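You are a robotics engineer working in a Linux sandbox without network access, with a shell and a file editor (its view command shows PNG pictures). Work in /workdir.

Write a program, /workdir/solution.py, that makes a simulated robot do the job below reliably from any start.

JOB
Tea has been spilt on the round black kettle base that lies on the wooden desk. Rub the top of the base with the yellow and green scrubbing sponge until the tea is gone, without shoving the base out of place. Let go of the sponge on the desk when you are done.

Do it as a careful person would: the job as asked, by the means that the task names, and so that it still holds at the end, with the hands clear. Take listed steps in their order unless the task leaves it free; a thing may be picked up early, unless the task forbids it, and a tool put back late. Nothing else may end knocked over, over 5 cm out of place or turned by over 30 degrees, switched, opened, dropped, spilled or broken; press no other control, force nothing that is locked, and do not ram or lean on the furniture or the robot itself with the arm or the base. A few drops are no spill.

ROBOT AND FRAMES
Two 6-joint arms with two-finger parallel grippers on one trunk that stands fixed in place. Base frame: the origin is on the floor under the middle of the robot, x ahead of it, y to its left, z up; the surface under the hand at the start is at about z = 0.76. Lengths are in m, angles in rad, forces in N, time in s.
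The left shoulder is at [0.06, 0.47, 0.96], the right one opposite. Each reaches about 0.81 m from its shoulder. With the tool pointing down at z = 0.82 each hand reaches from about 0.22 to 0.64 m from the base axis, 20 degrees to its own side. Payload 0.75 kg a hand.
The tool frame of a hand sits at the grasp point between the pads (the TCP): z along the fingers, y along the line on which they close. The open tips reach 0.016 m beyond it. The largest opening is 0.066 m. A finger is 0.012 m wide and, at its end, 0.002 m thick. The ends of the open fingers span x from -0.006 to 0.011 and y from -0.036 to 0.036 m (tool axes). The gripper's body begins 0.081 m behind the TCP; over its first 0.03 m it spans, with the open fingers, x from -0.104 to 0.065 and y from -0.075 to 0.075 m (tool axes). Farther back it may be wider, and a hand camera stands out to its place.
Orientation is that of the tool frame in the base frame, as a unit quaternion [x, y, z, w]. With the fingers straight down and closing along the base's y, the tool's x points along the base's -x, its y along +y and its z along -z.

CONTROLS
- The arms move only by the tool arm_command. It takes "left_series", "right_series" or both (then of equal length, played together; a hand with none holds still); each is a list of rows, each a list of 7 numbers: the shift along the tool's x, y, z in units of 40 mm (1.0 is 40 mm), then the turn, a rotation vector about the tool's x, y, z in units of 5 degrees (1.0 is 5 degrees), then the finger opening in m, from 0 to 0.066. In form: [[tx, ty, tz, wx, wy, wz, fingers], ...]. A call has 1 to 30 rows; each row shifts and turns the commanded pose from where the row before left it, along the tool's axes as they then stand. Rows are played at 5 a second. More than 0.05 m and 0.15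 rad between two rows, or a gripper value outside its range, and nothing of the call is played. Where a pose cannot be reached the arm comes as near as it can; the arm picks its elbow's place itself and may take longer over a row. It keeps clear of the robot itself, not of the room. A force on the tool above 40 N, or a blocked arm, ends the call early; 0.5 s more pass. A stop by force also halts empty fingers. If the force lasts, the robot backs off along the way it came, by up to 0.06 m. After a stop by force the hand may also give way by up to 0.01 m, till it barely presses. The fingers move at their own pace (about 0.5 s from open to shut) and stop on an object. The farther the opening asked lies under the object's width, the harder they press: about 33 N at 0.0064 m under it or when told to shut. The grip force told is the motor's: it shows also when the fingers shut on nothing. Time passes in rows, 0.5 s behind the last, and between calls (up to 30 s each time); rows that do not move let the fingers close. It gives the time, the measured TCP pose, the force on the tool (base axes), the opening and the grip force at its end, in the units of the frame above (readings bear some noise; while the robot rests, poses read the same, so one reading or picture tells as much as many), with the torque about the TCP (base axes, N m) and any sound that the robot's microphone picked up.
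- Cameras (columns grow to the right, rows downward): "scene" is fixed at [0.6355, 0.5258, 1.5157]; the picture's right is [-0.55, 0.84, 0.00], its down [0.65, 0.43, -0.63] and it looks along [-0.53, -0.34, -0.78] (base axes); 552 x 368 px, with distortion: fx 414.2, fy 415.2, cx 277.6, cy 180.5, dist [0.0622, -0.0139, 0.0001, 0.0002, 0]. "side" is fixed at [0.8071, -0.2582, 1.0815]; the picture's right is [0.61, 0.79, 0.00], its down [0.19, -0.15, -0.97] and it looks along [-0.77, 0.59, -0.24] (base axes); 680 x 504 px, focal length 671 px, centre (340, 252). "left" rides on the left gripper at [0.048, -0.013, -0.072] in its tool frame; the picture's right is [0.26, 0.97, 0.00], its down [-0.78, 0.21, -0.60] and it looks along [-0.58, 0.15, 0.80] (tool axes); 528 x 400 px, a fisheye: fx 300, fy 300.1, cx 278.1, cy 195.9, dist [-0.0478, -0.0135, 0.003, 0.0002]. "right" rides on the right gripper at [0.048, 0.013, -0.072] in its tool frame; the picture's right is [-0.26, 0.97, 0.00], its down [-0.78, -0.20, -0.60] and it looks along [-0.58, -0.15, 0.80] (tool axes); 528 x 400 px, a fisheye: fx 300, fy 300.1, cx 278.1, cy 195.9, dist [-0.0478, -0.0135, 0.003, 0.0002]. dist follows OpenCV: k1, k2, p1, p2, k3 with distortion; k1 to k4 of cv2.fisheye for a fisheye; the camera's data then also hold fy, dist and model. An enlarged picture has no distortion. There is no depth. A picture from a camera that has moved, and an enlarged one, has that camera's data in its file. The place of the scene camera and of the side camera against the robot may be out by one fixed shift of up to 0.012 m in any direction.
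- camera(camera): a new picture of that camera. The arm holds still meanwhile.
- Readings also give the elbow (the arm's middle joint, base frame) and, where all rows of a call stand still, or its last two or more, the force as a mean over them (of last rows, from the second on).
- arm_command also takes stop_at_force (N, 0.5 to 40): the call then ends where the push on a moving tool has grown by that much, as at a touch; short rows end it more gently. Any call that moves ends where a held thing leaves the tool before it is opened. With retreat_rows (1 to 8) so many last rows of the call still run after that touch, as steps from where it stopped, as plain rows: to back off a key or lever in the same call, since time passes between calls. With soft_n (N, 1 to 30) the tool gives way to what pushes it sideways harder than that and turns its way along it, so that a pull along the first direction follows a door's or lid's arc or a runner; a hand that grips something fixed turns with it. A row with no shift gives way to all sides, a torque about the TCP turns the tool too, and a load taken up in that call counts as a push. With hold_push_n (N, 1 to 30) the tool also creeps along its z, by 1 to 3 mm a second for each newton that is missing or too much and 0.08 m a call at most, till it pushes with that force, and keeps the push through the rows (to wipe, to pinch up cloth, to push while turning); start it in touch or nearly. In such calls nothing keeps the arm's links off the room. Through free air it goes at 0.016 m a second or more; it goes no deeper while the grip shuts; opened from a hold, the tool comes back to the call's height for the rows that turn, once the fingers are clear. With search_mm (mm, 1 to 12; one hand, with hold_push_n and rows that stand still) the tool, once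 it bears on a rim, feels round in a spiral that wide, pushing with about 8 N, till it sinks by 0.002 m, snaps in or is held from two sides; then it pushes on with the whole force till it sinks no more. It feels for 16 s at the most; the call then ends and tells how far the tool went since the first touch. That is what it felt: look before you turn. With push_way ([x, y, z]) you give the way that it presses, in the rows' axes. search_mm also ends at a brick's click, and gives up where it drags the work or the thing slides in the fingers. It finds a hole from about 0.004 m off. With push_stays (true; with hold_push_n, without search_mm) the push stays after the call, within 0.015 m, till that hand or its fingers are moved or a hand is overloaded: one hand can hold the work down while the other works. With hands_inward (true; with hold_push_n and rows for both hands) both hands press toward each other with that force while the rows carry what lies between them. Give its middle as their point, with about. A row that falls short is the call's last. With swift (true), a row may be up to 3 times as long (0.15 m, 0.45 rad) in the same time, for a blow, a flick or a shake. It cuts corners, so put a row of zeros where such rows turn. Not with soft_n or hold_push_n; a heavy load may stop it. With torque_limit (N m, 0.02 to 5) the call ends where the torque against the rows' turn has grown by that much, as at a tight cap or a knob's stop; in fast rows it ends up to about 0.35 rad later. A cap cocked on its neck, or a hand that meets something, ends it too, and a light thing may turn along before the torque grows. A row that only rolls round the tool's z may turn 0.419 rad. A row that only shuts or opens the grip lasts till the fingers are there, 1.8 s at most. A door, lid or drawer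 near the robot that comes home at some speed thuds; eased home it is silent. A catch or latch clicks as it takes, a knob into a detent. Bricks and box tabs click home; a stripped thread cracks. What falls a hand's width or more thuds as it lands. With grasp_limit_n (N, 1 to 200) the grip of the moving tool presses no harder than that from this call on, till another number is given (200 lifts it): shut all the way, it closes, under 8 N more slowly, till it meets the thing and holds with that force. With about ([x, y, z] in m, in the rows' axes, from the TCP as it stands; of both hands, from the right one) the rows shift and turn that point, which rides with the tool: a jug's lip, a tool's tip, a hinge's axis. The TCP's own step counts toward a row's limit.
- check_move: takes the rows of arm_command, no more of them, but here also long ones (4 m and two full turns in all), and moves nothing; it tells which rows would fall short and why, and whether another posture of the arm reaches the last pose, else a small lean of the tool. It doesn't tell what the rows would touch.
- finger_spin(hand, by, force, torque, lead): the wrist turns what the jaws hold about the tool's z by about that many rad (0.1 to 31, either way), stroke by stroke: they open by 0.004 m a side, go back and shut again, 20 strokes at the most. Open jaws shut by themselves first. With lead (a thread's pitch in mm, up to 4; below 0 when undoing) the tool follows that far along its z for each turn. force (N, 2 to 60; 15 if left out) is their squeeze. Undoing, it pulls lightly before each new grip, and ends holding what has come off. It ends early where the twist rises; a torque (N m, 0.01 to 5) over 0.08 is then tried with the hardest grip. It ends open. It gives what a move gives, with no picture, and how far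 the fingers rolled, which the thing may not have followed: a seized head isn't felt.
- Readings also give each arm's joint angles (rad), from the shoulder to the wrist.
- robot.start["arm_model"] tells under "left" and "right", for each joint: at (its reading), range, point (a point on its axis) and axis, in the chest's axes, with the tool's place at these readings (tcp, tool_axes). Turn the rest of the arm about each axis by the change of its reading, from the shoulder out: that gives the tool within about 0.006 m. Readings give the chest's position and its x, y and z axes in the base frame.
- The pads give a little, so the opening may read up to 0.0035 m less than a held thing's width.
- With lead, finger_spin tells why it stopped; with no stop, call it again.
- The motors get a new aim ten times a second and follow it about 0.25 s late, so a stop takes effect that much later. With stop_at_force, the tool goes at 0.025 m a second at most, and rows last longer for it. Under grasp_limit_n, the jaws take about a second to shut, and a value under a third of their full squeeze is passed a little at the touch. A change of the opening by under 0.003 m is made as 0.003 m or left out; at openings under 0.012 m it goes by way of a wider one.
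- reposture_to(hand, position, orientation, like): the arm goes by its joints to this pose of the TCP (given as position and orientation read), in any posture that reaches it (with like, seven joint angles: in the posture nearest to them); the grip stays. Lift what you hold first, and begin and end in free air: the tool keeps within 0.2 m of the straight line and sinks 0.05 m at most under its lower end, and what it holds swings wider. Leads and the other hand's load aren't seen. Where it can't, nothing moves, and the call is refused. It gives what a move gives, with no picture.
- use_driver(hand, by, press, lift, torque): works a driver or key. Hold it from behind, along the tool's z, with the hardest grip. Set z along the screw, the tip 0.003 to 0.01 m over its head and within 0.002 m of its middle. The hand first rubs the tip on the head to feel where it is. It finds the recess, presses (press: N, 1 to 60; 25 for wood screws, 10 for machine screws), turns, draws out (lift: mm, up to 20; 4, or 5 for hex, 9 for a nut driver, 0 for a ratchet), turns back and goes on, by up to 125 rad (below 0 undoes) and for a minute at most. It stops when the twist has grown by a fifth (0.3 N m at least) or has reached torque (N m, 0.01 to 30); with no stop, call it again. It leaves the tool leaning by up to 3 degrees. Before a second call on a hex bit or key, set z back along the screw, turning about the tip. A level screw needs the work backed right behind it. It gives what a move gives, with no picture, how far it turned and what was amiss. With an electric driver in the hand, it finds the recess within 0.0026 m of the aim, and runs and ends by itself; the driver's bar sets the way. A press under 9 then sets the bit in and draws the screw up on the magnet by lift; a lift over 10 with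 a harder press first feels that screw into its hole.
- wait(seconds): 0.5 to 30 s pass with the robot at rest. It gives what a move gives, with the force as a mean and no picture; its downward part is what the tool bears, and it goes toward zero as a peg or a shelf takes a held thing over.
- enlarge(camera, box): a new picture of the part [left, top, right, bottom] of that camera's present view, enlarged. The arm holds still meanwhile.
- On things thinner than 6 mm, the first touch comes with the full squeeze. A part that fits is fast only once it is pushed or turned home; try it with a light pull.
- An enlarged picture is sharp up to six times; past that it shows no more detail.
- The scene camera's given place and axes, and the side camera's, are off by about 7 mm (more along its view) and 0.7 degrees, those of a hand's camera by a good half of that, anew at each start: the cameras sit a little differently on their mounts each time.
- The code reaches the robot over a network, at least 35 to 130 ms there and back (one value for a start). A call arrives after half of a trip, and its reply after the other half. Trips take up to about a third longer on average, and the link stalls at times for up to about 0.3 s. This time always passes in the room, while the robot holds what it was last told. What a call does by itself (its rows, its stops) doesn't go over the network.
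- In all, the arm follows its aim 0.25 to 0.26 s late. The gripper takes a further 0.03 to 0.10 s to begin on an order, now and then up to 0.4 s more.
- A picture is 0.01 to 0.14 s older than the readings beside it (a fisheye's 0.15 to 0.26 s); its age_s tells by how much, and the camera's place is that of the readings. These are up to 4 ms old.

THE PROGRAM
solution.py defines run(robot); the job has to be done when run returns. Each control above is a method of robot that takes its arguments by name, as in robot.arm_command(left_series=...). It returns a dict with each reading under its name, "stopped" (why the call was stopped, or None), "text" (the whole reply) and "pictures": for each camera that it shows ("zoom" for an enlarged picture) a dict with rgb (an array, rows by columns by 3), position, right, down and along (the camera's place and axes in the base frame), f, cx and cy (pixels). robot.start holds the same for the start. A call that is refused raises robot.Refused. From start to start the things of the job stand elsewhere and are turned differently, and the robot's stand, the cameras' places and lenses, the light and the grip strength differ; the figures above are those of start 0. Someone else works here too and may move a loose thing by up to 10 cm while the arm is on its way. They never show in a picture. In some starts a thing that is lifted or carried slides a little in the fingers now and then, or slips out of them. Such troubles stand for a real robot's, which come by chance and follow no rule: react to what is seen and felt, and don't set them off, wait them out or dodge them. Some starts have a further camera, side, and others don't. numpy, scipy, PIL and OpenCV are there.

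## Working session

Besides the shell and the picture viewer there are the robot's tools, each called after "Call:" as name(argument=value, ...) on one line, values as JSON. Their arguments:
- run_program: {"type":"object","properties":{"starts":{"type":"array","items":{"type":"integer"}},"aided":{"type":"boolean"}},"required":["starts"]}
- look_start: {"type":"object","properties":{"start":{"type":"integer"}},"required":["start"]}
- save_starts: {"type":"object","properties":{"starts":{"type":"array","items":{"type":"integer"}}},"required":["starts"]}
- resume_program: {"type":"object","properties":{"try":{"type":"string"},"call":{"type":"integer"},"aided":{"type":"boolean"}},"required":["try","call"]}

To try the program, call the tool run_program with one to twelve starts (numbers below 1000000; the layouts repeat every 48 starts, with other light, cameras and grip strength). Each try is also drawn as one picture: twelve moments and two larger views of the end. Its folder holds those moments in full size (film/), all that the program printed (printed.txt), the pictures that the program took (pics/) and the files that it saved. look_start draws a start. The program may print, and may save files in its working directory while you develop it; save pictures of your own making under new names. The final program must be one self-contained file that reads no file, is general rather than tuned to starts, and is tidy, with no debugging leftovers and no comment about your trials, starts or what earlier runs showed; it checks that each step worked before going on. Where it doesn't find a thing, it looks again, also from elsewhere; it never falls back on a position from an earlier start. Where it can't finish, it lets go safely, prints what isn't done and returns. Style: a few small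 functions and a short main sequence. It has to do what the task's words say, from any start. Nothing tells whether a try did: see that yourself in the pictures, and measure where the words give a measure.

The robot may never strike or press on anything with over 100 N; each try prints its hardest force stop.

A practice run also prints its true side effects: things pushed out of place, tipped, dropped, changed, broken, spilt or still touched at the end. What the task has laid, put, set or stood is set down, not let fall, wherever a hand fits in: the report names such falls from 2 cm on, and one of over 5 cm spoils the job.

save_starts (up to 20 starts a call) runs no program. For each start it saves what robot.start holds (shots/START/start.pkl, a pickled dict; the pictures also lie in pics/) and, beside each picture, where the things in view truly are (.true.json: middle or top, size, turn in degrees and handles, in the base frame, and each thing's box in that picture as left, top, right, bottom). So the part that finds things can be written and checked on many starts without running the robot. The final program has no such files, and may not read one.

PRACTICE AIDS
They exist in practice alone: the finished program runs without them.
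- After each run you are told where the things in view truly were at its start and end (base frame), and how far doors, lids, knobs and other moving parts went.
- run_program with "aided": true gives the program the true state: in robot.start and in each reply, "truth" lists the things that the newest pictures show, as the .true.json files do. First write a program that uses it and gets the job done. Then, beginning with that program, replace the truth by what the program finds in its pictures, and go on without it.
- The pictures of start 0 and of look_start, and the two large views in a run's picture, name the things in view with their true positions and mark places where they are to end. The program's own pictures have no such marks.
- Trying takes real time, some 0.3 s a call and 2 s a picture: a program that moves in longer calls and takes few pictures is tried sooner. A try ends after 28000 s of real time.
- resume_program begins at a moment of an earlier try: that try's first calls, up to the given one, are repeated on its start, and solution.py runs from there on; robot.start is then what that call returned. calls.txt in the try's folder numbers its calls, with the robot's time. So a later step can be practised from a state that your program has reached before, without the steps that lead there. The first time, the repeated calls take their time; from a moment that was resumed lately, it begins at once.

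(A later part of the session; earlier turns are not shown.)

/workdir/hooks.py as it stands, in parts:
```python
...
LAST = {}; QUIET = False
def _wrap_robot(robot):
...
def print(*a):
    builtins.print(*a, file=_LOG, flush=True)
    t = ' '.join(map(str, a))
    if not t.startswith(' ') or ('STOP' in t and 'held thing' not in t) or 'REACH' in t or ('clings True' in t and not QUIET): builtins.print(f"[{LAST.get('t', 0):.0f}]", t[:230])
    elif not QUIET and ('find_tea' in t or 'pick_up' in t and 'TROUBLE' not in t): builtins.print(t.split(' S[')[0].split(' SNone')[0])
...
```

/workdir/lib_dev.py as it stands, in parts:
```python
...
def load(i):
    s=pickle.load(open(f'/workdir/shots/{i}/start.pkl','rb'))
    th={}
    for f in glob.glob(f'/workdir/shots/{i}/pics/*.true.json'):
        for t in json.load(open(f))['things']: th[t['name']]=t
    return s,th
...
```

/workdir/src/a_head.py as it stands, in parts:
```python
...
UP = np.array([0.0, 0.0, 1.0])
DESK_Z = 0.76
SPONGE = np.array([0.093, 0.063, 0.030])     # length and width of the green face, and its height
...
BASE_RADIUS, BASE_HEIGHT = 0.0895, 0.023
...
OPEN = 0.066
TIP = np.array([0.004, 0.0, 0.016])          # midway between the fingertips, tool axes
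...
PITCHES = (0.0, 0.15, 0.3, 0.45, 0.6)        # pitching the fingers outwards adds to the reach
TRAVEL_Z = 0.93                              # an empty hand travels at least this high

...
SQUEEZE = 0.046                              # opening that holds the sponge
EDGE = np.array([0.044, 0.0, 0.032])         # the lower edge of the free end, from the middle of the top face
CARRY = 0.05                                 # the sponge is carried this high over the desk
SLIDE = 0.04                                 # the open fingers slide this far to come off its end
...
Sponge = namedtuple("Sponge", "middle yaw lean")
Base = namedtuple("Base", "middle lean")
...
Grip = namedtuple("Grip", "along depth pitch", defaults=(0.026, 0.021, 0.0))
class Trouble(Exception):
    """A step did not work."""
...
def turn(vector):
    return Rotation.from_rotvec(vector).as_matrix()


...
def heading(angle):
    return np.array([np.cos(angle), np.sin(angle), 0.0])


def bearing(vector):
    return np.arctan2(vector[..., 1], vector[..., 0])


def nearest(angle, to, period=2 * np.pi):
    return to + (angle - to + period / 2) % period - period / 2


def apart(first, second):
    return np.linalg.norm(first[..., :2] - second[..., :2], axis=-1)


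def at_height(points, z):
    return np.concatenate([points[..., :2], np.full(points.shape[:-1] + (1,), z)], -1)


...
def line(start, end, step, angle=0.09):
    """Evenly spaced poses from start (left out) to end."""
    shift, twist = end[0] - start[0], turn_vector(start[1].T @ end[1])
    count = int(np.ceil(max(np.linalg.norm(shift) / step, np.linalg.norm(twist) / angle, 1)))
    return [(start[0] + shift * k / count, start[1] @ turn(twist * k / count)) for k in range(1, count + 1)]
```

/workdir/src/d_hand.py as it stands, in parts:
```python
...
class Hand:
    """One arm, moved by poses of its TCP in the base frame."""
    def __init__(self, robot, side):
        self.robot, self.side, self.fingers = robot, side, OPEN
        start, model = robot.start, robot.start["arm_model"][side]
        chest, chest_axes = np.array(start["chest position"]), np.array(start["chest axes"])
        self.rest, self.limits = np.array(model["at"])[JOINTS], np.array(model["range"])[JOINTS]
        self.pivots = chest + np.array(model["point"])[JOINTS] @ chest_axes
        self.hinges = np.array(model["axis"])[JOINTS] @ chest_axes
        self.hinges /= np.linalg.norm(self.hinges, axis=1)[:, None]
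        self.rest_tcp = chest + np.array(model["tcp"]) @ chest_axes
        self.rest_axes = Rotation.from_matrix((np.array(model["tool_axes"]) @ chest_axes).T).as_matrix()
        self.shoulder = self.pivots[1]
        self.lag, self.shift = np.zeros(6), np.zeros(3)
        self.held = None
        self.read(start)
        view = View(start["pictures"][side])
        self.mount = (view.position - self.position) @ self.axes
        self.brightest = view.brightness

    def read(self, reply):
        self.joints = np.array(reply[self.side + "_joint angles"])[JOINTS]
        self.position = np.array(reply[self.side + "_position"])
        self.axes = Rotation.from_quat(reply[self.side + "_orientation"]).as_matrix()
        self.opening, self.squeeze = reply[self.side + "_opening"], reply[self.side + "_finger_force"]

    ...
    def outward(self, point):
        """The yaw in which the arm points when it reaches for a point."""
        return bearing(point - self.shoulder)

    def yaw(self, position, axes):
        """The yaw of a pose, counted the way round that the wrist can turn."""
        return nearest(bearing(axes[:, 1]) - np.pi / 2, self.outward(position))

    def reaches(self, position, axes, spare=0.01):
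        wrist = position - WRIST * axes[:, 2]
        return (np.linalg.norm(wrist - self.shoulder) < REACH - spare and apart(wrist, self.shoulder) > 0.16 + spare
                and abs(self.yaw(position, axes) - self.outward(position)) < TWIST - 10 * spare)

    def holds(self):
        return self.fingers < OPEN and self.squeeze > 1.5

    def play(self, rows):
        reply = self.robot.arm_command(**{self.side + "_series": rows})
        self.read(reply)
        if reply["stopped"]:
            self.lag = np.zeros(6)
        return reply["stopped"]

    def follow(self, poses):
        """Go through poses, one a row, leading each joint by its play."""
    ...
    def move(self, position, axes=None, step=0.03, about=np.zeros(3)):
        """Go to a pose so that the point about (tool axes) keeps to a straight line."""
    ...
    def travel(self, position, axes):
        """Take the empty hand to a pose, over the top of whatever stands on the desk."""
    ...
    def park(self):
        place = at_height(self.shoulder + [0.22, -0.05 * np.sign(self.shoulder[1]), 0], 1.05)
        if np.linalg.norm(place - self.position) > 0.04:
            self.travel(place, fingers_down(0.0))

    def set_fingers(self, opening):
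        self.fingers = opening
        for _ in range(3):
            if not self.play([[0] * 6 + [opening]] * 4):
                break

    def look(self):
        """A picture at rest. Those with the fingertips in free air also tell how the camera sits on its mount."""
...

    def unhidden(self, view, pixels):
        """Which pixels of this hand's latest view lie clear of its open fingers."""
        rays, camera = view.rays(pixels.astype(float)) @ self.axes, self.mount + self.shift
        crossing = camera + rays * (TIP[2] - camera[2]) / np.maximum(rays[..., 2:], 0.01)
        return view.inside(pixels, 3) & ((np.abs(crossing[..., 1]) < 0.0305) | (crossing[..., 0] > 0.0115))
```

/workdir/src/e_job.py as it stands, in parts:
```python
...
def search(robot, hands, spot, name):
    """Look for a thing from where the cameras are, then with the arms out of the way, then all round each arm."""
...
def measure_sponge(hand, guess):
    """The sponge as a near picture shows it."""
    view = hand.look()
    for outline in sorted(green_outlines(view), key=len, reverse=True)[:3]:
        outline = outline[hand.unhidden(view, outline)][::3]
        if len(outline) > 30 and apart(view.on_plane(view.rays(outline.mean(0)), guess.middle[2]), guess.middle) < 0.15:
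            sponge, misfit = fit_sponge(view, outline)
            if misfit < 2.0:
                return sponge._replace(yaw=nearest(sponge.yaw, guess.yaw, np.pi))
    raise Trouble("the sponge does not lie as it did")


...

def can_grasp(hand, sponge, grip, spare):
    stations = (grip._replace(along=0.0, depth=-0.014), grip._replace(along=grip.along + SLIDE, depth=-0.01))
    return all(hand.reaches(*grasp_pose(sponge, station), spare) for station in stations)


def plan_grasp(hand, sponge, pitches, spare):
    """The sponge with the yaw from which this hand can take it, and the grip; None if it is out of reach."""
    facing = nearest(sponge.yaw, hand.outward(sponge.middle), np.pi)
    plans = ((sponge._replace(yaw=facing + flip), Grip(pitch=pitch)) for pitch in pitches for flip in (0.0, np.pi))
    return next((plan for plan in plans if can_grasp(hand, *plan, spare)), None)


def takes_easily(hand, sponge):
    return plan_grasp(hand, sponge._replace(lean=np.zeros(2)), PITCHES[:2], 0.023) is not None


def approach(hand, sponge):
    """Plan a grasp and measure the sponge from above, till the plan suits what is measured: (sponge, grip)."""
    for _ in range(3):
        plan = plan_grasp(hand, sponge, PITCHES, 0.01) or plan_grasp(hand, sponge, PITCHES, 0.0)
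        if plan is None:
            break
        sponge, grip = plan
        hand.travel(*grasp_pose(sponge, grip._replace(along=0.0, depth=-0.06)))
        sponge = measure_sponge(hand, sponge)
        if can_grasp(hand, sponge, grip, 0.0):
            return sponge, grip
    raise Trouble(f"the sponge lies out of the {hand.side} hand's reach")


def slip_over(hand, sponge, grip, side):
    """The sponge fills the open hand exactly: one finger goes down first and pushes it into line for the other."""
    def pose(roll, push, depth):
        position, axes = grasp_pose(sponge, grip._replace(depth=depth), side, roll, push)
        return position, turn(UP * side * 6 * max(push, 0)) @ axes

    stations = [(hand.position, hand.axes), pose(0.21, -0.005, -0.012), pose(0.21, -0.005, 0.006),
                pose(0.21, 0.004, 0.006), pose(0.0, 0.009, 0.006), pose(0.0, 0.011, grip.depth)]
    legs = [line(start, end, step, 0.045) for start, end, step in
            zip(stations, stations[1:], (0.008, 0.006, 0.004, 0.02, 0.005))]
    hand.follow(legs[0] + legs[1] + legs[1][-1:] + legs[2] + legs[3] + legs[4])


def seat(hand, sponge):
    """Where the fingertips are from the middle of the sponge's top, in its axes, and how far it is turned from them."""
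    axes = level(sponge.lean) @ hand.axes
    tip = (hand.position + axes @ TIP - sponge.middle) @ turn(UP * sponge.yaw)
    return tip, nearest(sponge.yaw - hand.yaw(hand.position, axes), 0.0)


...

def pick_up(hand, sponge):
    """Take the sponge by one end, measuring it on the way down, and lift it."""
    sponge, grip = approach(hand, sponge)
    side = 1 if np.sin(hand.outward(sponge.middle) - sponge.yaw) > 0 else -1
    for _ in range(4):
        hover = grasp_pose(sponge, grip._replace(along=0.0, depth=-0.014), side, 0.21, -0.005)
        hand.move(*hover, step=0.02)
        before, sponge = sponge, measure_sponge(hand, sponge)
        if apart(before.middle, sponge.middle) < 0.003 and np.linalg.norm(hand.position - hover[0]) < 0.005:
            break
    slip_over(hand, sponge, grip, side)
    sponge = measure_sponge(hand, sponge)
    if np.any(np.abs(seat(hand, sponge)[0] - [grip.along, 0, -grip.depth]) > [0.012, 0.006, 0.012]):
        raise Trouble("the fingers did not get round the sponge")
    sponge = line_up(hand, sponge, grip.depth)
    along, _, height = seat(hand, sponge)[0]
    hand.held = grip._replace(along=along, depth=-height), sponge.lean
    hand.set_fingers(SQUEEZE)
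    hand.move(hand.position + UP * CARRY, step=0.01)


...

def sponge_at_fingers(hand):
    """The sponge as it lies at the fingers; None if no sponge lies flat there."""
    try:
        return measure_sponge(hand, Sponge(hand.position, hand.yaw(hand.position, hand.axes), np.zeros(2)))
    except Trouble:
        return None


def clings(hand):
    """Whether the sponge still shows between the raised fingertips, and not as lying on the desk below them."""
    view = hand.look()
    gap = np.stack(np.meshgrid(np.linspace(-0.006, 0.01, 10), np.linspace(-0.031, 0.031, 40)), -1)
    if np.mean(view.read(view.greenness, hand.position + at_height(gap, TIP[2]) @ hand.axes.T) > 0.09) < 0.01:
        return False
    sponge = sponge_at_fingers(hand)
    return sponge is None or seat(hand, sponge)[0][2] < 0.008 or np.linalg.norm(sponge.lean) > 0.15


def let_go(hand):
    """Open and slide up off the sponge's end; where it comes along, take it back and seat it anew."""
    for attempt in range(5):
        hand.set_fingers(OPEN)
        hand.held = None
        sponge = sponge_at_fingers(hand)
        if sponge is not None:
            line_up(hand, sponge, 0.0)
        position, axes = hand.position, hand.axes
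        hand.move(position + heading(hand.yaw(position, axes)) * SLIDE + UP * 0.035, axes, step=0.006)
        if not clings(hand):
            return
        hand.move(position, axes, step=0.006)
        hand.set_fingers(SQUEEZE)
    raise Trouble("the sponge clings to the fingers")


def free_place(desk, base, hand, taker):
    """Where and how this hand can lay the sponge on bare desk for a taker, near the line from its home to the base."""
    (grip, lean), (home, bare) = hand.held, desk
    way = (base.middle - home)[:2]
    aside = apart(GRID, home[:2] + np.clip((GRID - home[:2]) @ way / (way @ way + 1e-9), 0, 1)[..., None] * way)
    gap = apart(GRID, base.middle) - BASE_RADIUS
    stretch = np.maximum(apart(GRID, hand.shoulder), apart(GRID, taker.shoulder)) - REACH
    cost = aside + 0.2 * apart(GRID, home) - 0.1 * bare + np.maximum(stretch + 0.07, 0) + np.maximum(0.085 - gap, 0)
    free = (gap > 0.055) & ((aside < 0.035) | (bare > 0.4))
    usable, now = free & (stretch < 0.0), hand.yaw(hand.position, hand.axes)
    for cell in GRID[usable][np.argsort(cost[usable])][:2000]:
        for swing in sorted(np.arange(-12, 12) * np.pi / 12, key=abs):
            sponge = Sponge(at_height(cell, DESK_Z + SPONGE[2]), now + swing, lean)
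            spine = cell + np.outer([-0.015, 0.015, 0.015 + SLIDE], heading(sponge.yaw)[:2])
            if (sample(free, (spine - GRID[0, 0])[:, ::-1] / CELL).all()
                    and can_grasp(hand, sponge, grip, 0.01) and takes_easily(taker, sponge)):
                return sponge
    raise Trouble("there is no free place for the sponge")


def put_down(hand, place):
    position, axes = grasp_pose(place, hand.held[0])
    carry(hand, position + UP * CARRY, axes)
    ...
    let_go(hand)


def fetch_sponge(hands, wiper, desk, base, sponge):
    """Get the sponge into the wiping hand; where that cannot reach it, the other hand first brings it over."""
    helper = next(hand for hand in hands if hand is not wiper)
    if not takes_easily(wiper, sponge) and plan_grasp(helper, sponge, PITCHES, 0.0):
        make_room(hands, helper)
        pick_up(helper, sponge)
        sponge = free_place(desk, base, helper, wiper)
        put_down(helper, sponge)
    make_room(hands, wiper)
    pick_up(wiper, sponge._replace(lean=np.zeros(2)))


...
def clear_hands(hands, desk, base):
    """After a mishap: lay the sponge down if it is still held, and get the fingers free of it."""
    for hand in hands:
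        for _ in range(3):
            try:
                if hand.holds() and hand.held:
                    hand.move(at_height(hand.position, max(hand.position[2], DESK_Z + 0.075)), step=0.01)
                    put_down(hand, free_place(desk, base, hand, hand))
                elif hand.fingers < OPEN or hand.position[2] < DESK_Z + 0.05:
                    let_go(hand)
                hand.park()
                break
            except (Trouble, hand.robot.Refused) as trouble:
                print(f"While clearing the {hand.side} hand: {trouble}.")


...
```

Call:
run_program(starts=[28], aided=true)

```text
start 28: the program ran to its end; ended at 19 s after 154 calls; force stops 0; side effects: none; picture: runs/030_start28/film.png
truly, at the start (base frame, m): sponge middle [0.235, -0.065, 0.776]; kettle base middle [0.39, 0.12, 0.771], turned -90.0 degrees; iron cord middle [0.554, 0.128, 0.795]; gooseneck holder middle [0.443, 0.389, 0.801], turned -90.0 degrees; soldering iron middle [0.541, 0.463, 0.869], turned -6.0 degrees; parts bag middle [0.585, 0.29, 0.77], turned -75.0 degrees; soldering station power switch middle [0.56, -0.154, 0.819], turned to -12.0 degrees (shut -12.0, open 12.0); usb stick middle [0.484, 0.449, 0.764], turned 110.0 degrees; cordless drill trigger middle [0.69, 0.357, 0.935], slid to -0.0 (shut 0.0, open 0.008); soldering station heat dial middle [0.556, -0.116, 0.788], turned to 0.0 degrees (shut 0.0, open 180.0); solder reel middle [0.512, -0.21, 0.796], turned -90.0 degrees; small measuring cup middle [0.575, 0.415, 0.785], turned -90.0 degrees; cordless drill middle [0.69, 0.334, 0.885], turned 180.0 degrees; needle-nose pliers middle [0.406, 0.498, 0.765], turned -140.0 degrees; screwdriver middle [0.616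, 0.506, 1.055], turned -90.0 degrees; drill chuck middle [0.69, 0.428, 0.982], turned to -0.0 degrees (shut 0.0, open 360.0)
truly, at the end (base frame, m): sponge middle [0.235, -0.065, 0.776]; kettle base middle [0.39, 0.12, 0.771], turned -90.0 degrees; soldering station heat dial middle [0.556, -0.116, 0.788], turned to 0.0 degrees (shut 0.0, open 180.0); soldering station power switch middle [0.56, -0.154, 0.819], turned to -12.0 degrees (shut -12.0, open 12.0); solder reel middle [0.512, -0.21, 0.796], turned -90.0 degrees; gooseneck holder middle [0.443, 0.389, 0.801], turned -90.0 degrees; soldering iron middle [0.541, 0.463, 0.869], turned -6.0 degrees; needle-nose pliers middle [0.406, 0.498, 0.765], turned -140.0 degrees; iron cord middle [0.554, 0.128, 0.795]; screwdriver middle [0.616, 0.506, 1.055], turned -90.0 degrees; soldering station middle [0.623, -0.11, 0.805], turned -90.0 degrees; driver board middle [0.505, -0.31, 0.764], turned -82.0 degrees; usb stick middle [0.484, 0.449, 0.764], turned 110.0 degrees; paint marker middle [0.616, 0.547, 1.021], turned -90.0 degrees; needle-nose pliers middle [0.607, 0.585, 1.026], turned -88.0 degrees; screwdriver middle [0.664, 0.513, 1.036], turned -90.0 degrees
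truly, parts that move: soldering station power switch turns from -12 (shut) to 12 (open) degrees: -12 at the start, -12 to -12 on the way, -12 at the end; cordless drill trigger slides from 0 (shut) to 8 (open) mm: -0 at the start, -0 to -0 on the way, -0 at the end; soldering station heat dial turns from 0 (shut) to 180 (open) degrees: 0 at the start, 0 to 0 on the way, 0 at the end; drill chuck turns from 0 (shut) to 360 (open) degrees: -0 at the start, -0 to -0 on the way, -0 at the end
[0] right hand would fall short: row 2 (row 2: the arm would meet the robot's body; short by 0.041 m and 0.0 rad; no clear posture reaches the last pose from here; it does with the tool turned by [-0.087, 0.524, 0.0] rad about the bas
[0] ['stopped', 'text', 'right hand would fall short', 'truth', 'pictures']
[0] every row is in reach
[0] yaw 0 [0.205, 0.195, 0.166, 0.202, 0.205]
[0] yaw 45 [0.238, 0.225, 0.209, 0.238, 0.238]
[0] yaw 90 [0.238, 0.228, 0.153, 0.235, 0.238]
[0] yaw 135 [0.235, 0.225, 0.202, 0.235, 0.238]
[0] yaw 180 [0.202, 0.192, 0.123, 0.202, 0.202]
```

```bash
cd /workdir && cat > ed.py <<'E'
def sub(f,old,new):
    f='src/'+f; s=open(f).read(); assert s.count(old)>=1,(f,old); open(f,'w').write(s.replace(old,new))
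def block(f,start,end,new):
    f='src/'+f; s=open(f).read(); i=s.index(start); j=s.index(end,i); open(f,'w').write(s[:i]+new+s[j:])
A,B,C,D,E='a_head.py','b_vision.py','c_fit.py','d_hand.py','e_job.py'
E
python3 - <<'EOF'
from ed import *
sub(A,'TRAVEL_Z = 0.93 ','STAND = np.array([0.215, 0.66])              # low fingertips stay out of this box round the robot\'s own stand\nTRAVEL_Z = 0.93 ')
block(D,'    def holds','    def play','''    def holds(self):
        """Whether the sponge is between the shut fingers; where the light squeeze leaves a doubt, a picture tells."""
        if self.fingers == OPEN or self.squeeze > 2.5:
            return self.fingers < OPEN
        grip, _ = self.held
        flanks = [[behind, across, -grip.depth] for behind in (0.02, 0.027, 0.034) for across in (-0.022, 0.022)]
        return self.green_share(TIP + flanks @ turn([0, -grip.pitch, 0])) > 0.75

''')
sub(D,'    def unhidden','''    def green_share(self, points):
        """The share of these points (tool axes) at which a new picture shows the sponge's green."""
        view = self.look()
        return np.mean(view.read(view.greenness, self.position + points @ self.axes.T) > 0.09)

    def unhidden''')
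sub(E,'            if misfit < 2.0:','            if misfit < 2.0 and sponge.middle[2] < DESK_Z + 2 * SPONGE[2] and np.linalg.norm(sponge.lean) < 0.15:')
block(E,'def can_grasp','def plan_grasp','''def cramped(points, margin=0.0):
    return np.any(np.all(np.abs(points[..., :2]) < STAND + margin, axis=-1))


def can_grasp(hand, sponge, grip, spare):
    stations = (grip._replace(along=0.0, depth=-0.014), grip._replace(along=grip.along + SLIDE, depth=-0.01))
    return all(hand.reaches(position, axes, spare)
               and not cramped(position + np.outer([-0.036, 0.036], axes[:, 1]), spare / 2)
               for position, axes in (grasp_pose(sponge, station) for station in stations))


''')
block(E,'def approach','def seat','''def draw_out(hand, sponge, base):
    """Draw the sponge away from the robot's stand with both fingertips on its top; gives where it lies then."""
    ways = [0.06 * heading(bearing(sponge.middle) + swing) for swing in (0.0, 0.5, -0.5, 1.0, -1.0)]
    way = max(ways, key=lambda one: min(apart(sponge.middle + one, base.middle), BASE_RADIUS + 0.06))
    across = sponge._replace(yaw=nearest(sponge.yaw + np.pi / 2, hand.outward(sponge.middle), np.pi))
    position, axes = grasp_pose(across, Grip(along=0.0, depth=0.006))
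    hand.move(position + UP * 0.04, axes)
    for shift in (0, way, way + UP * 0.04):
        hand.move(position + shift, axes, step=0.006)
    return sponge._replace(middle=sponge.middle + way)


def approach(hand, sponge, base):
    """Measure the sponge from above and plan a grasp: (sponge, grip)."""
    for _ in range(3):
        above = [grasp_pose(sponge._replace(yaw=hand.outward(sponge.middle)), Grip(-0.01, -0.07, pitch))
                 for pitch in PITCHES]
        hand.travel(*next((pose for pose in above if hand.reaches(*pose)), above[-1]))
        sponge = measure_sponge(hand, sponge)
        plan = plan_grasp(hand, sponge, PITCHES, 0.01)
        if plan is None and cramped(sponge.middle, 0.07):
            sponge = draw_out(hand, sponge, base)
            continue
        plan = plan or plan_grasp(hand, sponge, PITCHES, 0.0)
        if plan:
            hand.move(*grasp_pose(plan[0], plan[1]._replace(along=0.0, depth=-0.05)))
            return plan
    raise Trouble(f"the sponge lies out of the {hand.side} hand's reach")


def slip_over(hand, sponge, grip, side):
    """The sponge fills the open hand exactly: one finger goes down first and pushes it into line for the other."""
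    def go(*stations):
        poses = [(hand.position, hand.axes)]
        for roll, push, depth, step in stations:
            position, axes = grasp_pose(sponge, grip._replace(depth=depth), side, roll, push)
            poses += line(poses[-1], (position, turn(UP * side * YIELD * max(push, 0)) @ axes), step, 0.045)
        hand.follow(poses[1:])

    go((ROLL, -0.005, -0.012, 0.008), (ROLL, -0.005, 0.007, 0.005), (ROLL, 0.004, 0.007, 0.003))
    sponge = measure_sponge(hand, sponge)
    go((ROLL * 0.7, 0.002, 0.007, 0.003), (0.0, 0.005, 0.007, 0.02), (0.0, 0.006, grip.depth, 0.005))
    return measure_sponge(hand, sponge)


''')
sub(A,'CARRY = 0.05 ','ROLL = 0.21                                  # the hand rolls this far to bring one finger down first\nYIELD = 13.0                                 # rad that the sponge turns for each m that the finger pushes it\nCARRY = 0.05 ')
sub(E,'def pick_up(hand, sponge):','def pick_up(hand, sponge, base):')
sub(E,'approach(hand, sponge)\n    side','approach(hand, sponge, base)\n    side')
sub(E,'side, 0.21, -0.005)','side, ROLL, -0.005)')
sub(E,'''    slip_over(hand, sponge, grip, side)
    sponge = measure_sponge(hand, sponge)
''','''    if not can_grasp(hand, sponge, grip, -0.006):
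        raise Trouble("the sponge has been moved")
    sponge = slip_over(hand, sponge, grip, side)
''')
sub(E,'pick_up(helper, sponge)','pick_up(helper, sponge, base)')
sub(E,'pick_up(wiper, sponge._replace(lean=np.zeros(2)))','pick_up(wiper, sponge._replace(lean=np.zeros(2)), base)')
sub(E,'if not takes_easily(wiper, sponge) and plan_grasp(helper, sponge, PITCHES, 0.0):','farther = apart(helper.shoulder, sponge.middle) - apart(wiper.shoulder, sponge.middle)\n    if not takes_easily(wiper, sponge) and farther < 0.04:')
block(E,'def sponge_at_fingers','def free_place','''def clings(hand):
    """Whether the sponge still shows between the raised fingertips, and not as lying flat below them."""
    gap = np.stack(np.meshgrid(np.linspace(-0.006, 0.01, 10), np.linspace(-0.031, 0.031, 40)), -1)
    if hand.green_share(at_height(gap, TIP[2])) < 0.01:
        return False
    try:
        below = measure_sponge(hand, Sponge(hand.position, hand.yaw(hand.position, hand.axes), np.zeros(2)))
    except Trouble:
        return True
    return seat(hand, below)[0][2] < 0.008


def let_go(hand):
    """Open and slide up off the sponge's end, wriggling lest it wedge. If it comes along, take it back and repeat."""
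    for attempt in range(5):
        hand.set_fingers(OPEN)
        position, axes = hand.position, hand.axes
        way = heading(hand.yaw(position, axes)) * SLIDE + UP * 0.035
        wriggle = [turn(UP * 0.07 * np.sin(k * np.pi / 2)) @ axes for k in range(17)]
        hand.follow((position + (axes - now) @ TIP + way * k / 16, now) for k, now in enumerate(wriggle))
        if not clings(hand):
            return
        hand.move(position, axes, step=0.006)
        hand.set_fingers(SQUEEZE)
    raise Trouble("the sponge clings to the fingers")


''')
sub(D,'        self.held = None\n','        self.held = Grip(), np.zeros(2)      # the latest grip, and the hand\'s lean as it took the sponge\n')
sub(E,'if hand.holds() and hand.held:','if hand.holds():')
EOF
cat > x3.py <<'E'

QUIET = True
rng = np.random.default_rng(0); NOTE = []
def slip_over(hand, sponge, grip, side):
    delta = 0
    def go(*stations):
        poses = [(hand.position, hand.axes)]
        for roll, push, depth, step in stations:
            position, axes = grasp_pose(sponge, grip._replace(depth=depth), side, roll, push)
            poses += line(poses[-1], (position, turn(UP * side * (delta + YIELD * max(push, 0))) @ axes), step, 0.045)
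        hand.follow(poses[1:])
    def note(tag):
        tip, tw = seat(hand, sponge); t = LAST['sponge']
        NOTE.append(f"{tag} y{tip[1] * side * 1000:.0f} z{tip[2] * 1000:.0f} w{np.degrees(tw) * side:.1f} l{np.degrees(np.linalg.norm(sponge.lean - lean)):.1f} T{t['top_z'] * 1000 - 792:.0f} m{np.linalg.norm(np.array(t['centre']) - s0) * 1000:.0f}")
    NOTE.clear(); lean = sponge.lean; s0 = np.array(LAST['sponge']['centre'])
    go((ROLL, -0.005, -0.012, 0.008), (ROLL, -0.005, 0.007, 0.005), (ROLL, 0.004, 0.007, 0.003))
    sponge = measure_sponge(hand, sponge); note(f'A s{side}'); ref = sponge
    delta = rng.uniform(-0.15, 0.15); NOTE.append(f"d{np.degrees(delta):.1f}")
    go((ROLL * 0.7, 0.002, 0.007, 0.003), (0.0, 0.005, 0.007, 0.02))
    try: sponge = measure_sponge(hand, sponge); note('B')
    except Trouble: NOTE.append(f"B fail T{LAST['sponge']['top_z'] * 1000 - 792:.0f}"); raise
    if LAST['sponge']['top_z'] > 0.7965: raise Trouble('tilt')
    sponge = ref; go((0.0, 0.006, 0.014, 0.004)); hand.look()
    if LAST['sponge']['top_z'] > 0.7965: NOTE.append(f"B2 T{LAST['sponge']['top_z'] * 1000 - 792:.0f}"); raise Trouble('tilt2')
    go((0.0, 0.006, grip.depth, 0.004))
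    sponge = measure_sponge(hand, sponge); note('C')
    return sponge

def run(robot):
    global rng
    robot = _wrap_robot(robot)
    hands = [Hand(robot, "left"), Hand(robot, "right")]
    seed = int(robot.start['right_position'][0] * 1e4); rng = np.random.default_rng(seed)
    sponge = search(robot, hands, spot_sponge, "sponge")
    base = Base(np.r_[LAST['kettle base']['centre'][:2], 0.783], np.zeros(2)); home = base.middle + [-0.06, -0.25, 0]
    hand = hands[1]; hands[0].park(); res = []
    for k in range(16):
        try:
            pick_up(hand, sponge, base); print(' ENT', ' | '.join(NOTE))
            grip, lean = hand.held
            for _ in range(50):
                place = Sponge(at_height(home, DESK_Z + SPONGE[2]), hand.outward(home) + rng.uniform(-1.5, 1.9), lean)
                if can_grasp(hand, place, grip, 0.01): break
            t0 = LAST['t']; put_down(hand, place); t = LAST['sponge']
            res.append(f"{'X' if t['top_z'] > 0.795 else ''}{np.linalg.norm(t['centre'][:2] - home[:2]) * 1000:.0f}")
            sponge = Sponge(np.r_[t['centre'][:2], 0.79], place.yaw, lean)
        except Trouble as e:
            print(' ENT', ' | '.join(NOTE), 'FAIL', e)
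            try: let_go(hand); hand.park(); sponge = search(robot, hands, spot_sponge, "sponge")
            except Trouble as e: print('END', e); break
    print(*res)
E
./build.sh hooks.py x3.py; python3 - <<'E'
from lib_dev import *
s,t=load(46); print(t['sponge']['centre'],t['kettle base']['centre'])
E
```

```text
Traceback (most recent call last):
  File "<stdin>", line 2, in <module>
KeyError: 'kettle base'
```

Call:
run_program(starts=[28,23,25,29,30,31], aided=true)

```text
start 28: the program ran to its end; ended at 392 s after 332 calls; force stops 0; side effects: sponge tipped; picture: runs/031_start28/film.png
truly, at the start (base frame, m): sponge middle [0.235, -0.065, 0.776]; kettle base middle [0.39, 0.12, 0.771], turned -90.0 degrees; iron cord middle [0.554, 0.128, 0.795]; gooseneck holder middle [0.443, 0.389, 0.801], turned -90.0 degrees; soldering iron middle [0.541, 0.463, 0.869], turned -6.0 degrees; parts bag middle [0.585, 0.29, 0.77], turned -75.0 degrees; soldering station power switch middle [0.56, -0.154, 0.819], turned to -12.0 degrees (shut -12.0, open 12.0); usb stick middle [0.484, 0.449, 0.764], turned 110.0 degrees; cordless drill trigger middle [0.69, 0.357, 0.935], slid to -0.0 (shut 0.0, open 0.008); soldering station heat dial middle [0.556, -0.116, 0.788], turned to 0.0 degrees (shut 0.0, open 180.0); solder reel middle [0.512, -0.21, 0.796], turned -90.0 degrees; small measuring cup middle [0.575, 0.415, 0.785], turned -90.0 degrees; cordless drill middle [0.69, 0.334, 0.885], turned 180.0 degrees; needle-nose pliers middle [0.406, 0.498, 0.765], turned -140.0 degrees; screwdriver middle [0.616, 0.506, 1.055], turned -90.0 degrees; drill chuck middle [0.69, 0.428, 0.982], turned to -0.0 degrees (shut 0.0, open 360.0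)
truly, at the end (base frame, m): sponge middle [0.342, -0.149, 0.793]; gooseneck holder middle [0.443, 0.389, 0.801], turned -90.0 degrees; needle-nose pliers middle [0.406, 0.498, 0.765], turned -140.0 degrees; flux brush middle [0.465, -0.51, 0.769], turned -90.0 degrees; screwdriver middle [0.616, 0.506, 1.055], turned -90.0 degrees; usb stick middle [0.484, 0.449, 0.764], turned 110.0 degrees; test cradle clamp middle [0.55, -0.543, 0.847], turned to 105.0 degrees (shut 0.0, open 105.0); lithium cell middle [0.498, -0.431, 0.769], turned -85.0 degrees; paint marker middle [0.616, 0.547, 1.021], turned -90.0 degrees; needle-nose pliers middle [0.607, 0.585, 1.026], turned -88.0 degrees; driver board middle [0.505, -0.31, 0.764], turned -82.0 degrees; screwdriver middle [0.664, 0.513, 1.036], turned -90.0 degrees; iron stand middle [0.553, 0.518, 0.826], turned -90.0 degrees; lithium cell middle [0.561, -0.441, 0.769], turned -85.0 degrees; small measuring cup middle [0.575, 0.415, 0.785], turned -90.0 degrees; screwdriver middle [0.662, 0.543, 1.034], turned -90.0 degrees
truly, parts that move: soldering station power switch turns from -12 (shut) to 12 (open) degrees: -12 at the start, -12 to -12 on the way, -12 at the end; cordless drill trigger slides from 0 (shut) to 8 (open) mm: -0 at the start, -0 to -0 on the way, -0 at the end; soldering station heat dial turns from 0 (shut) to 180 (open) degrees: 0 at the start, 0 to 0 on the way, 0 at the end; drill chuck turns from 0 (shut) to 360 (open) degrees: -0 at the start, -0 to -0 on the way, -0 at the end; test cradle clamp turns from 0 (shut) to 105 (open) degrees: 105 at the start, 105 to 105 on the way, 105 at the end; small top drawer slides from 0 (shut) to 85 (open) mm: 0 at the start, 0 to 0 on the way,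 0 at the end; filament dryer hook latch turns from 0 (shut) to 70 (open) degrees: 0 at the start, 0 to 0 on the way, 0 at the end
[392] END the sponge is nowhere to be seen
[392] 8 4 9 X22

start 23: the program ran to its end; ended at 303 s after 255 calls; force stops 0; side effects: sponge tipped; picture: runs/031_start23/film.png
truly, at the start (base frame, m): sponge middle [0.285, -0.189, 0.776]; kettle base middle [0.39, 0.07, 0.771], turned -90.0 degrees; iron cord middle [0.554, 0.078, 0.795]; solder reel middle [0.512, -0.26, 0.796], turned -90.0 degrees; soldering station power switch middle [0.56, -0.204, 0.819], turned to -12.0 degrees (shut -12.0, open 12.0); driver board middle [0.505, -0.36, 0.764], turned -82.0 degrees; soldering station heat dial middle [0.556, -0.166, 0.788], turned to 0.0 degrees (shut 0.0, open 180.0); lithium cell middle [0.498, -0.481, 0.769], turned -85.0 degrees; gooseneck holder middle [0.443, 0.339, 0.801], turned -90.0 degrees; parts bag middle [0.585, 0.24, 0.77], turned -75.0 degrees; plywood tag middle [0.595, -0.37, 0.762], turned -96.0 degrees; soldering iron middle [0.541, 0.413, 0.869], turned -6.0 degrees; soldering station middle [0.623, -0.16, 0.805], turned -90.0 degrees; lithium cell middle [0.561, -0.491, 0.769], turned -85.0 degrees; flux brush middle [0.465, -0.56, 0.769], turned -90.0 degrees; usb stick middle [0.484, 0.399, 0.764], turned 110.0 degrees
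truly, at the end (base frame, m): sponge middle [0.32, -0.185, 0.793]; soldering iron middle [0.541, 0.413, 0.869], turned -6.0 degrees; gooseneck holder middle [0.443, 0.339, 0.801], turned -90.0 degrees; needle-nose pliers middle [0.406, 0.448, 0.765], turned -140.0 degrees; screwdriver middle [0.616, 0.456, 1.055], turned -90.0 degrees; needle-nose pliers middle [0.607, 0.535, 1.026], turned -88.0 degrees; paint marker middle [0.616, 0.497, 1.021], turned -90.0 degrees; usb stick middle [0.484, 0.399, 0.764], turned 110.0 degrees; lithium cell middle [0.498, -0.481, 0.769], turned -85.0 degrees; flux brush middle [0.465, -0.56, 0.769], turned -90.0 degrees; driver board middle [0.505, -0.36, 0.764], turned -82.0 degrees; needle-nose pliers middle [0.617, 0.585, 1.025], turned -90.0 degrees; test cradle clamp middle [0.55, -0.593, 0.847], turned to 105.0 degrees (shut 0.0, open 105.0); screwdriver middle [0.664, 0.463, 1.036], turned -90.0 degrees; iron stand middle [0.553, 0.468, 0.826], turned -90.0 degrees; screwdriver middle [0.662, 0.493, 1.034], turned -90.0 degrees
truly, parts that move: soldering station power switch turns from -12 (shut) to 12 (open) degrees: -12 at the start, -12 to -12 on the way, -12 at the end; soldering station heat dial turns from 0 (shut) to 180 (open) degrees: 0 at the start, 0 to 0 on the way, 0 at the end; test cradle clamp turns from 0 (shut) to 105 (open) degrees: 105 at the start, 105 to 105 on the way, 105 at the end; small top drawer slides from 0 (shut) to 85 (open) mm: 0 at the start, 0 to 0 on the way, 0 at the end; filament dryer hook latch turns from 0 (shut) to 70 (open) degrees: 0 at the start, 0 to 0 on the way, 0 at the end
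[303] END the sponge is nowhere to be seen
[303] 4 5 3 5 6

start 25: the program ran to its end; ended at 623 s after 534 calls; force stops 0; side effects: none; picture: runs/031_start25/film.png
truly, at the start (base frame, m): sponge middle [0.372, -0.175, 0.776]; kettle base middle [0.39, 0.07, 0.771], turned -90.0 degrees; soldering station power switch middle [0.56, -0.204, 0.819], turned to -12.0 degrees (shut -12.0, open 12.0); solder reel middle [0.512, -0.26, 0.796], turned -90.0 degrees; soldering station heat dial middle [0.556, -0.166, 0.788], turned to 0.0 degrees (shut 0.0, open 180.0); iron cord middle [0.554, 0.077, 0.795]; driver board middle [0.505, -0.36, 0.764], turned -82.0 degrees; soldering station middle [0.623, -0.16, 0.805], turned -90.0 degrees; plywood tag middle [0.595, -0.37, 0.762], turned -96.0 degrees; parts bag middle [0.585, 0.24, 0.77], turned -75.0 degrees; gooseneck holder middle [0.443, 0.339, 0.801], turned -90.0 degrees; lithium cell middle [0.498, -0.481, 0.769], turned -85.0 degrees; soldering iron middle [0.541, 0.413, 0.869], turned -6.0 degrees; lithium cell middle [0.56, -0.491, 0.769], turned -85.0 degrees; cordless drill trigger middle [0.69, 0.307, 0.935], slid to -0.0 (shut 0.0, open 0.008); usb stick middle [0.484, 0.399, 0.764], turned 110.0 degrees
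truly, at the end (base frame, m): sponge middle [0.33, -0.176, 0.776]; solder reel middle [0.512, -0.26, 0.796], turned -90.0 degrees; soldering station heat dial middle [0.556, -0.166, 0.788], turned to 0.0 degrees (shut 0.0, open 180.0); soldering station power switch middle [0.56, -0.204, 0.819], turned to -12.0 degrees (shut -12.0, open 12.0); driver board middle [0.505, -0.36, 0.764], turned -82.0 degrees; soldering station middle [0.623, -0.16, 0.805], turned -90.0 degrees; kettle base middle [0.39, 0.07, 0.771], turned -90.0 degrees; plywood tag middle [0.595, -0.37, 0.762], turned -96.0 degrees; iron cord middle [0.554, 0.077, 0.795]; needle-nose pliers middle [0.406, 0.448, 0.765], turned -140.0 degrees; soldering iron middle [0.541, 0.413, 0.869], turned -6.0 degrees; gooseneck holder middle [0.443, 0.339, 0.801], turned -90.0 degrees; lithium cell middle [0.498, -0.481, 0.769], turned -85.0 degrees; screwdriver middle [0.617, 0.456, 1.055], turned -90.0 degrees; needle-nose pliers middle [0.608, 0.535, 1.026], turned -88.0 degrees; paint marker middle [0.616, 0.496, 1.021], turned -90.0 degrees
truly, parts that move: soldering station power switch turns from -12 (shut) to 12 (open) degrees: -12 at the start, -12 to -12 on the way, -12 at the end; soldering station heat dial turns from 0 (shut) to 180 (open) degrees: 0 at the start, 0 to 0 on the way, 0 at the end; cordless drill trigger slides from 0 (shut) to 8 (open) mm: -0 at the start, -0 to -0 on the way, -0 at the end; test cradle clamp turns from 0 (shut) to 105 (open) degrees: 105 at the start, 105 to 105 on the way, 105 at the end
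[623] 9 6 6 4 8 9 5 6 9 4

start 29: the program ran to its end; ended at 717 s after 555 calls; force stops 0; side effects: none; picture: runs/031_start29/film.png
truly, at the start (base frame, m): sponge middle [0.295, -0.126, 0.776]; kettle base middle [0.44, 0.17, 0.771], turned -90.0 degrees; iron cord middle [0.604, 0.178, 0.795]; gooseneck holder middle [0.493, 0.439, 0.801], turned -90.0 degrees; parts bag middle [0.635, 0.34, 0.77], turned -75.0 degrees; soldering iron middle [0.591, 0.513, 0.869], turned -6.0 degrees; usb stick middle [0.534, 0.499, 0.764], turned 110.0 degrees; small measuring cup middle [0.625, 0.465, 0.785], turned -90.0 degrees; cordless drill trigger middle [0.74, 0.407, 0.935], slid to -0.0 (shut 0.0, open 0.008); cordless drill middle [0.74, 0.384, 0.885], turned 180.0 degrees; needle-nose pliers middle [0.456, 0.548, 0.765], turned -140.0 degrees; drill chuck middle [0.74, 0.478, 0.982], turned to -0.0 degrees (shut 0.0, open 360.0); soldering station heat dial middle [0.606, -0.066, 0.788], turned to 0.0 degrees (shut 0.0, open 180.0); iron stand middle [0.603, 0.568, 0.826], turned -90.0 degrees; soldering station power switch middle [0.61, -0.104, 0.819], turned to -12.0 degrees (shut -12.0, open 12.0); solder reel middle [0.562, -0.16, 0.796], turned -90.0 degrees
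truly, at the end (base frame, m): sponge middle [0.377, -0.079, 0.776]; kettle base middle [0.44, 0.17, 0.771], turned -90.0 degrees; soldering station heat dial middle [0.606, -0.066, 0.788], turned to 0.0 degrees (shut 0.0, open 180.0); soldering station power switch middle [0.61, -0.104, 0.819], turned to -12.0 degrees (shut -12.0, open 12.0); solder reel middle [0.562, -0.16, 0.796], turned -90.0 degrees; iron cord middle [0.604, 0.178, 0.795]; soldering station middle [0.673, -0.06, 0.805], turned -90.0 degrees; driver board middle [0.555, -0.26, 0.764], turned -82.0 degrees; gooseneck holder middle [0.493, 0.439, 0.801], turned -90.0 degrees; plywood tag middle [0.645, -0.27, 0.762], turned -96.0 degrees; soldering iron middle [0.591, 0.513, 0.869], turned -6.0 degrees; needle-nose pliers middle [0.456, 0.548, 0.765], turned -140.0 degrees; usb stick middle [0.534, 0.499, 0.764], turned 110.0 degrees; screwdriver middle [0.666, 0.556, 1.055], turned -90.0 degrees; parts bag middle [0.635, 0.34, 0.77], turned -75.0 degrees; paint marker middle [0.666, 0.597, 1.021], turned -90.0 degrees
truly, parts that move: cordless drill trigger slides from 0 (shut) to 8 (open) mm: -0 at the start, -0 to -0 on the way, -0 at the end; drill chuck turns from 0 (shut) to 360 (open) degrees: -0 at the start, -0 to -0 on the way, -0 at the end; soldering station heat dial turns from 0 (shut) to 180 (open) degrees: 0 at the start, 0 to 0 on the way, 0 at the end; soldering station power switch turns from -12 (shut) to 12 (open) degrees: -12 at the start, -12 to -12 on the way, -12 at the end; test cradle clamp turns from 0 (shut) to 105 (open) degrees: 105 at the start, 105 to 105 on the way, 105 at the end
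[716] 3 2 1 3 53 3 4 3 1 2 2 2 3

start 30: the program ran to its end; ended at 862 s after 650 calls; force stops 0; side effects: sponge tipped; picture: runs/031_start30/film.png
truly, at the start (base frame, m): sponge middle [0.395, -0.134, 0.776]; kettle base middle [0.54, 0.17, 0.771], turned -90.0 degrees; gooseneck holder middle [0.593, 0.439, 0.801], turned -90.0 degrees; iron cord middle [0.704, 0.177, 0.795]; soldering iron middle [0.691, 0.513, 0.869], turned -6.0 degrees; parts bag middle [0.735, 0.34, 0.77], turned -75.0 degrees; needle-nose pliers middle [0.556, 0.548, 0.765], turned -140.0 degrees; small measuring cup middle [0.725, 0.465, 0.785], turned -90.0 degrees; cordless drill trigger middle [0.84, 0.407, 0.935], slid to -0.0 (shut 0.0, open 0.008); cordless drill middle [0.84, 0.384, 0.885], turned 180.0 degrees; drill chuck middle [0.84, 0.477, 0.982], turned to -0.0 degrees (shut 0.0, open 360.0); iron stand middle [0.703, 0.568, 0.826], turned -90.0 degrees
truly, at the end (base frame, m): sponge middle [0.481, -0.074, 0.793]; gooseneck holder middle [0.593, 0.439, 0.801], turned -90.0 degrees; flux brush middle [0.615, -0.46, 0.769], turned -90.0 degrees
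truly, parts that move: cordless drill trigger slides from 0 (shut) to 8 (open) mm: -0 at the start, -0 to -0 on the way, -0 at the end; drill chuck turns from 0 (shut) to 360 (open) degrees: -0 at the start, -0 to -0 on the way, -0 at the end; soldering station power switch turns from -12 (shut) to 12 (open) degrees: -12 at the start, -12 to -12 on the way, -12 at the end; soldering station heat dial turns from 0 (shut) to 180 (open) degrees: 0 at the start, 0 to 0 on the way, 0 at the end; charger front sprung contact slides from 0 (shut) to 7 (open) mm: -0 at the start, -0 to -0 on the way, -0 at the end; test cradle clamp turns from 0 (shut) to 105 (open) degrees: 105 at the start, 105 to 105 on the way, 105 at the end; cell charger test button slides from 0 (shut) to 3 (open) mm: -0 at the start, -0 to -0 on the way, -0 at the end; small monitor power switch turns from -12 (shut) to 12 (open) degrees: -12 at the start, -12 to -12 on the way, -12 at the end
[862] END the sponge is nowhere to be seen
[862] 10 13 7 9 10 11 11 9 5 26 7 9

start 31: the program ran to its end; ended at 689 s after 566 calls; force stops 0; side effects: sponge tipped; picture: runs/031_start31/film.png
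truly, at the start (base frame, m): sponge middle [0.305, -0.118, 0.776]; kettle base middle [0.44, 0.17, 0.771], turned -90.0 degrees; iron cord middle [0.604, 0.178, 0.795]; solder reel middle [0.562, -0.16, 0.796], turned -90.0 degrees; soldering station power switch middle [0.61, -0.104, 0.819], turned to -12.0 degrees (shut -12.0, open 12.0); driver board middle [0.555, -0.26, 0.764], turned -82.0 degrees; soldering station heat dial middle [0.606, -0.066, 0.788], turned to 0.0 degrees (shut 0.0, open 180.0); parts bag middle [0.635, 0.34, 0.77], turned -75.0 degrees; gooseneck holder middle [0.493, 0.439, 0.801], turned -90.0 degrees; soldering iron middle [0.591, 0.513, 0.869], turned -6.0 degrees; lithium cell middle [0.548, -0.381, 0.769], turned -85.0 degrees; soldering station middle [0.673, -0.06, 0.805], turned -90.0 degrees; plywood tag middle [0.645, -0.27, 0.762], turned -96.0 degrees; usb stick middle [0.534, 0.499, 0.764], turned 110.0 degrees; small measuring cup middle [0.625, 0.465, 0.785], turned -90.0 degrees; cordless drill middle [0.74, 0.384, 0.885], turned 180.0 degrees
truly, at the end (base frame, m): sponge middle [0.406, -0.038, 0.793]; solder reel middle [0.562, -0.16, 0.796], turned -90.0 degrees; soldering station heat dial middle [0.606, -0.066, 0.788], turned to 0.0 degrees (shut 0.0, open 180.0); kettle base middle [0.44, 0.17, 0.771], turned -90.0 degrees; driver board middle [0.555, -0.26, 0.764], turned -82.0 degrees; soldering station middle [0.673, -0.06, 0.805], turned -90.0 degrees; plywood tag middle [0.645, -0.27, 0.762], turned -96.0 degrees; iron cord middle [0.604, 0.178, 0.795]; gooseneck holder middle [0.493, 0.439, 0.801], turned -90.0 degrees; lithium cell middle [0.548, -0.381, 0.769], turned -85.0 degrees; soldering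 iron middle [0.591, 0.513, 0.869], turned -6.0 degrees; needle-nose pliers middle [0.456, 0.548, 0.765], turned -140.0 degrees; lithium cell middle [0.611, -0.391, 0.769], turned -85.0 degrees; usb stick middle [0.534, 0.499, 0.764], turned 110.0 degrees; screwdriver middle [0.666, 0.556, 1.055], turned -90.0 degrees; paint marker middle [0.666, 0.597, 1.021], turned -90.0 degrees
truly, parts that move: soldering station power switch turns from -12 (shut) to 12 (open) degrees: -12 at the start, -12 to -12 on the way, -12 at the end; soldering station heat dial turns from 0 (shut) to 180 (open) degrees: 0 at the start, 0 to 0 on the way, 0 at the end; test cradle clamp turns from 0 (shut) to 105 (open) degrees: 105 at the start, 105 to 105 on the way, 105 at the end
[689] END the sponge clings to the fingers
[689] 4 2 5 3 7 3 2 7 4 6
```

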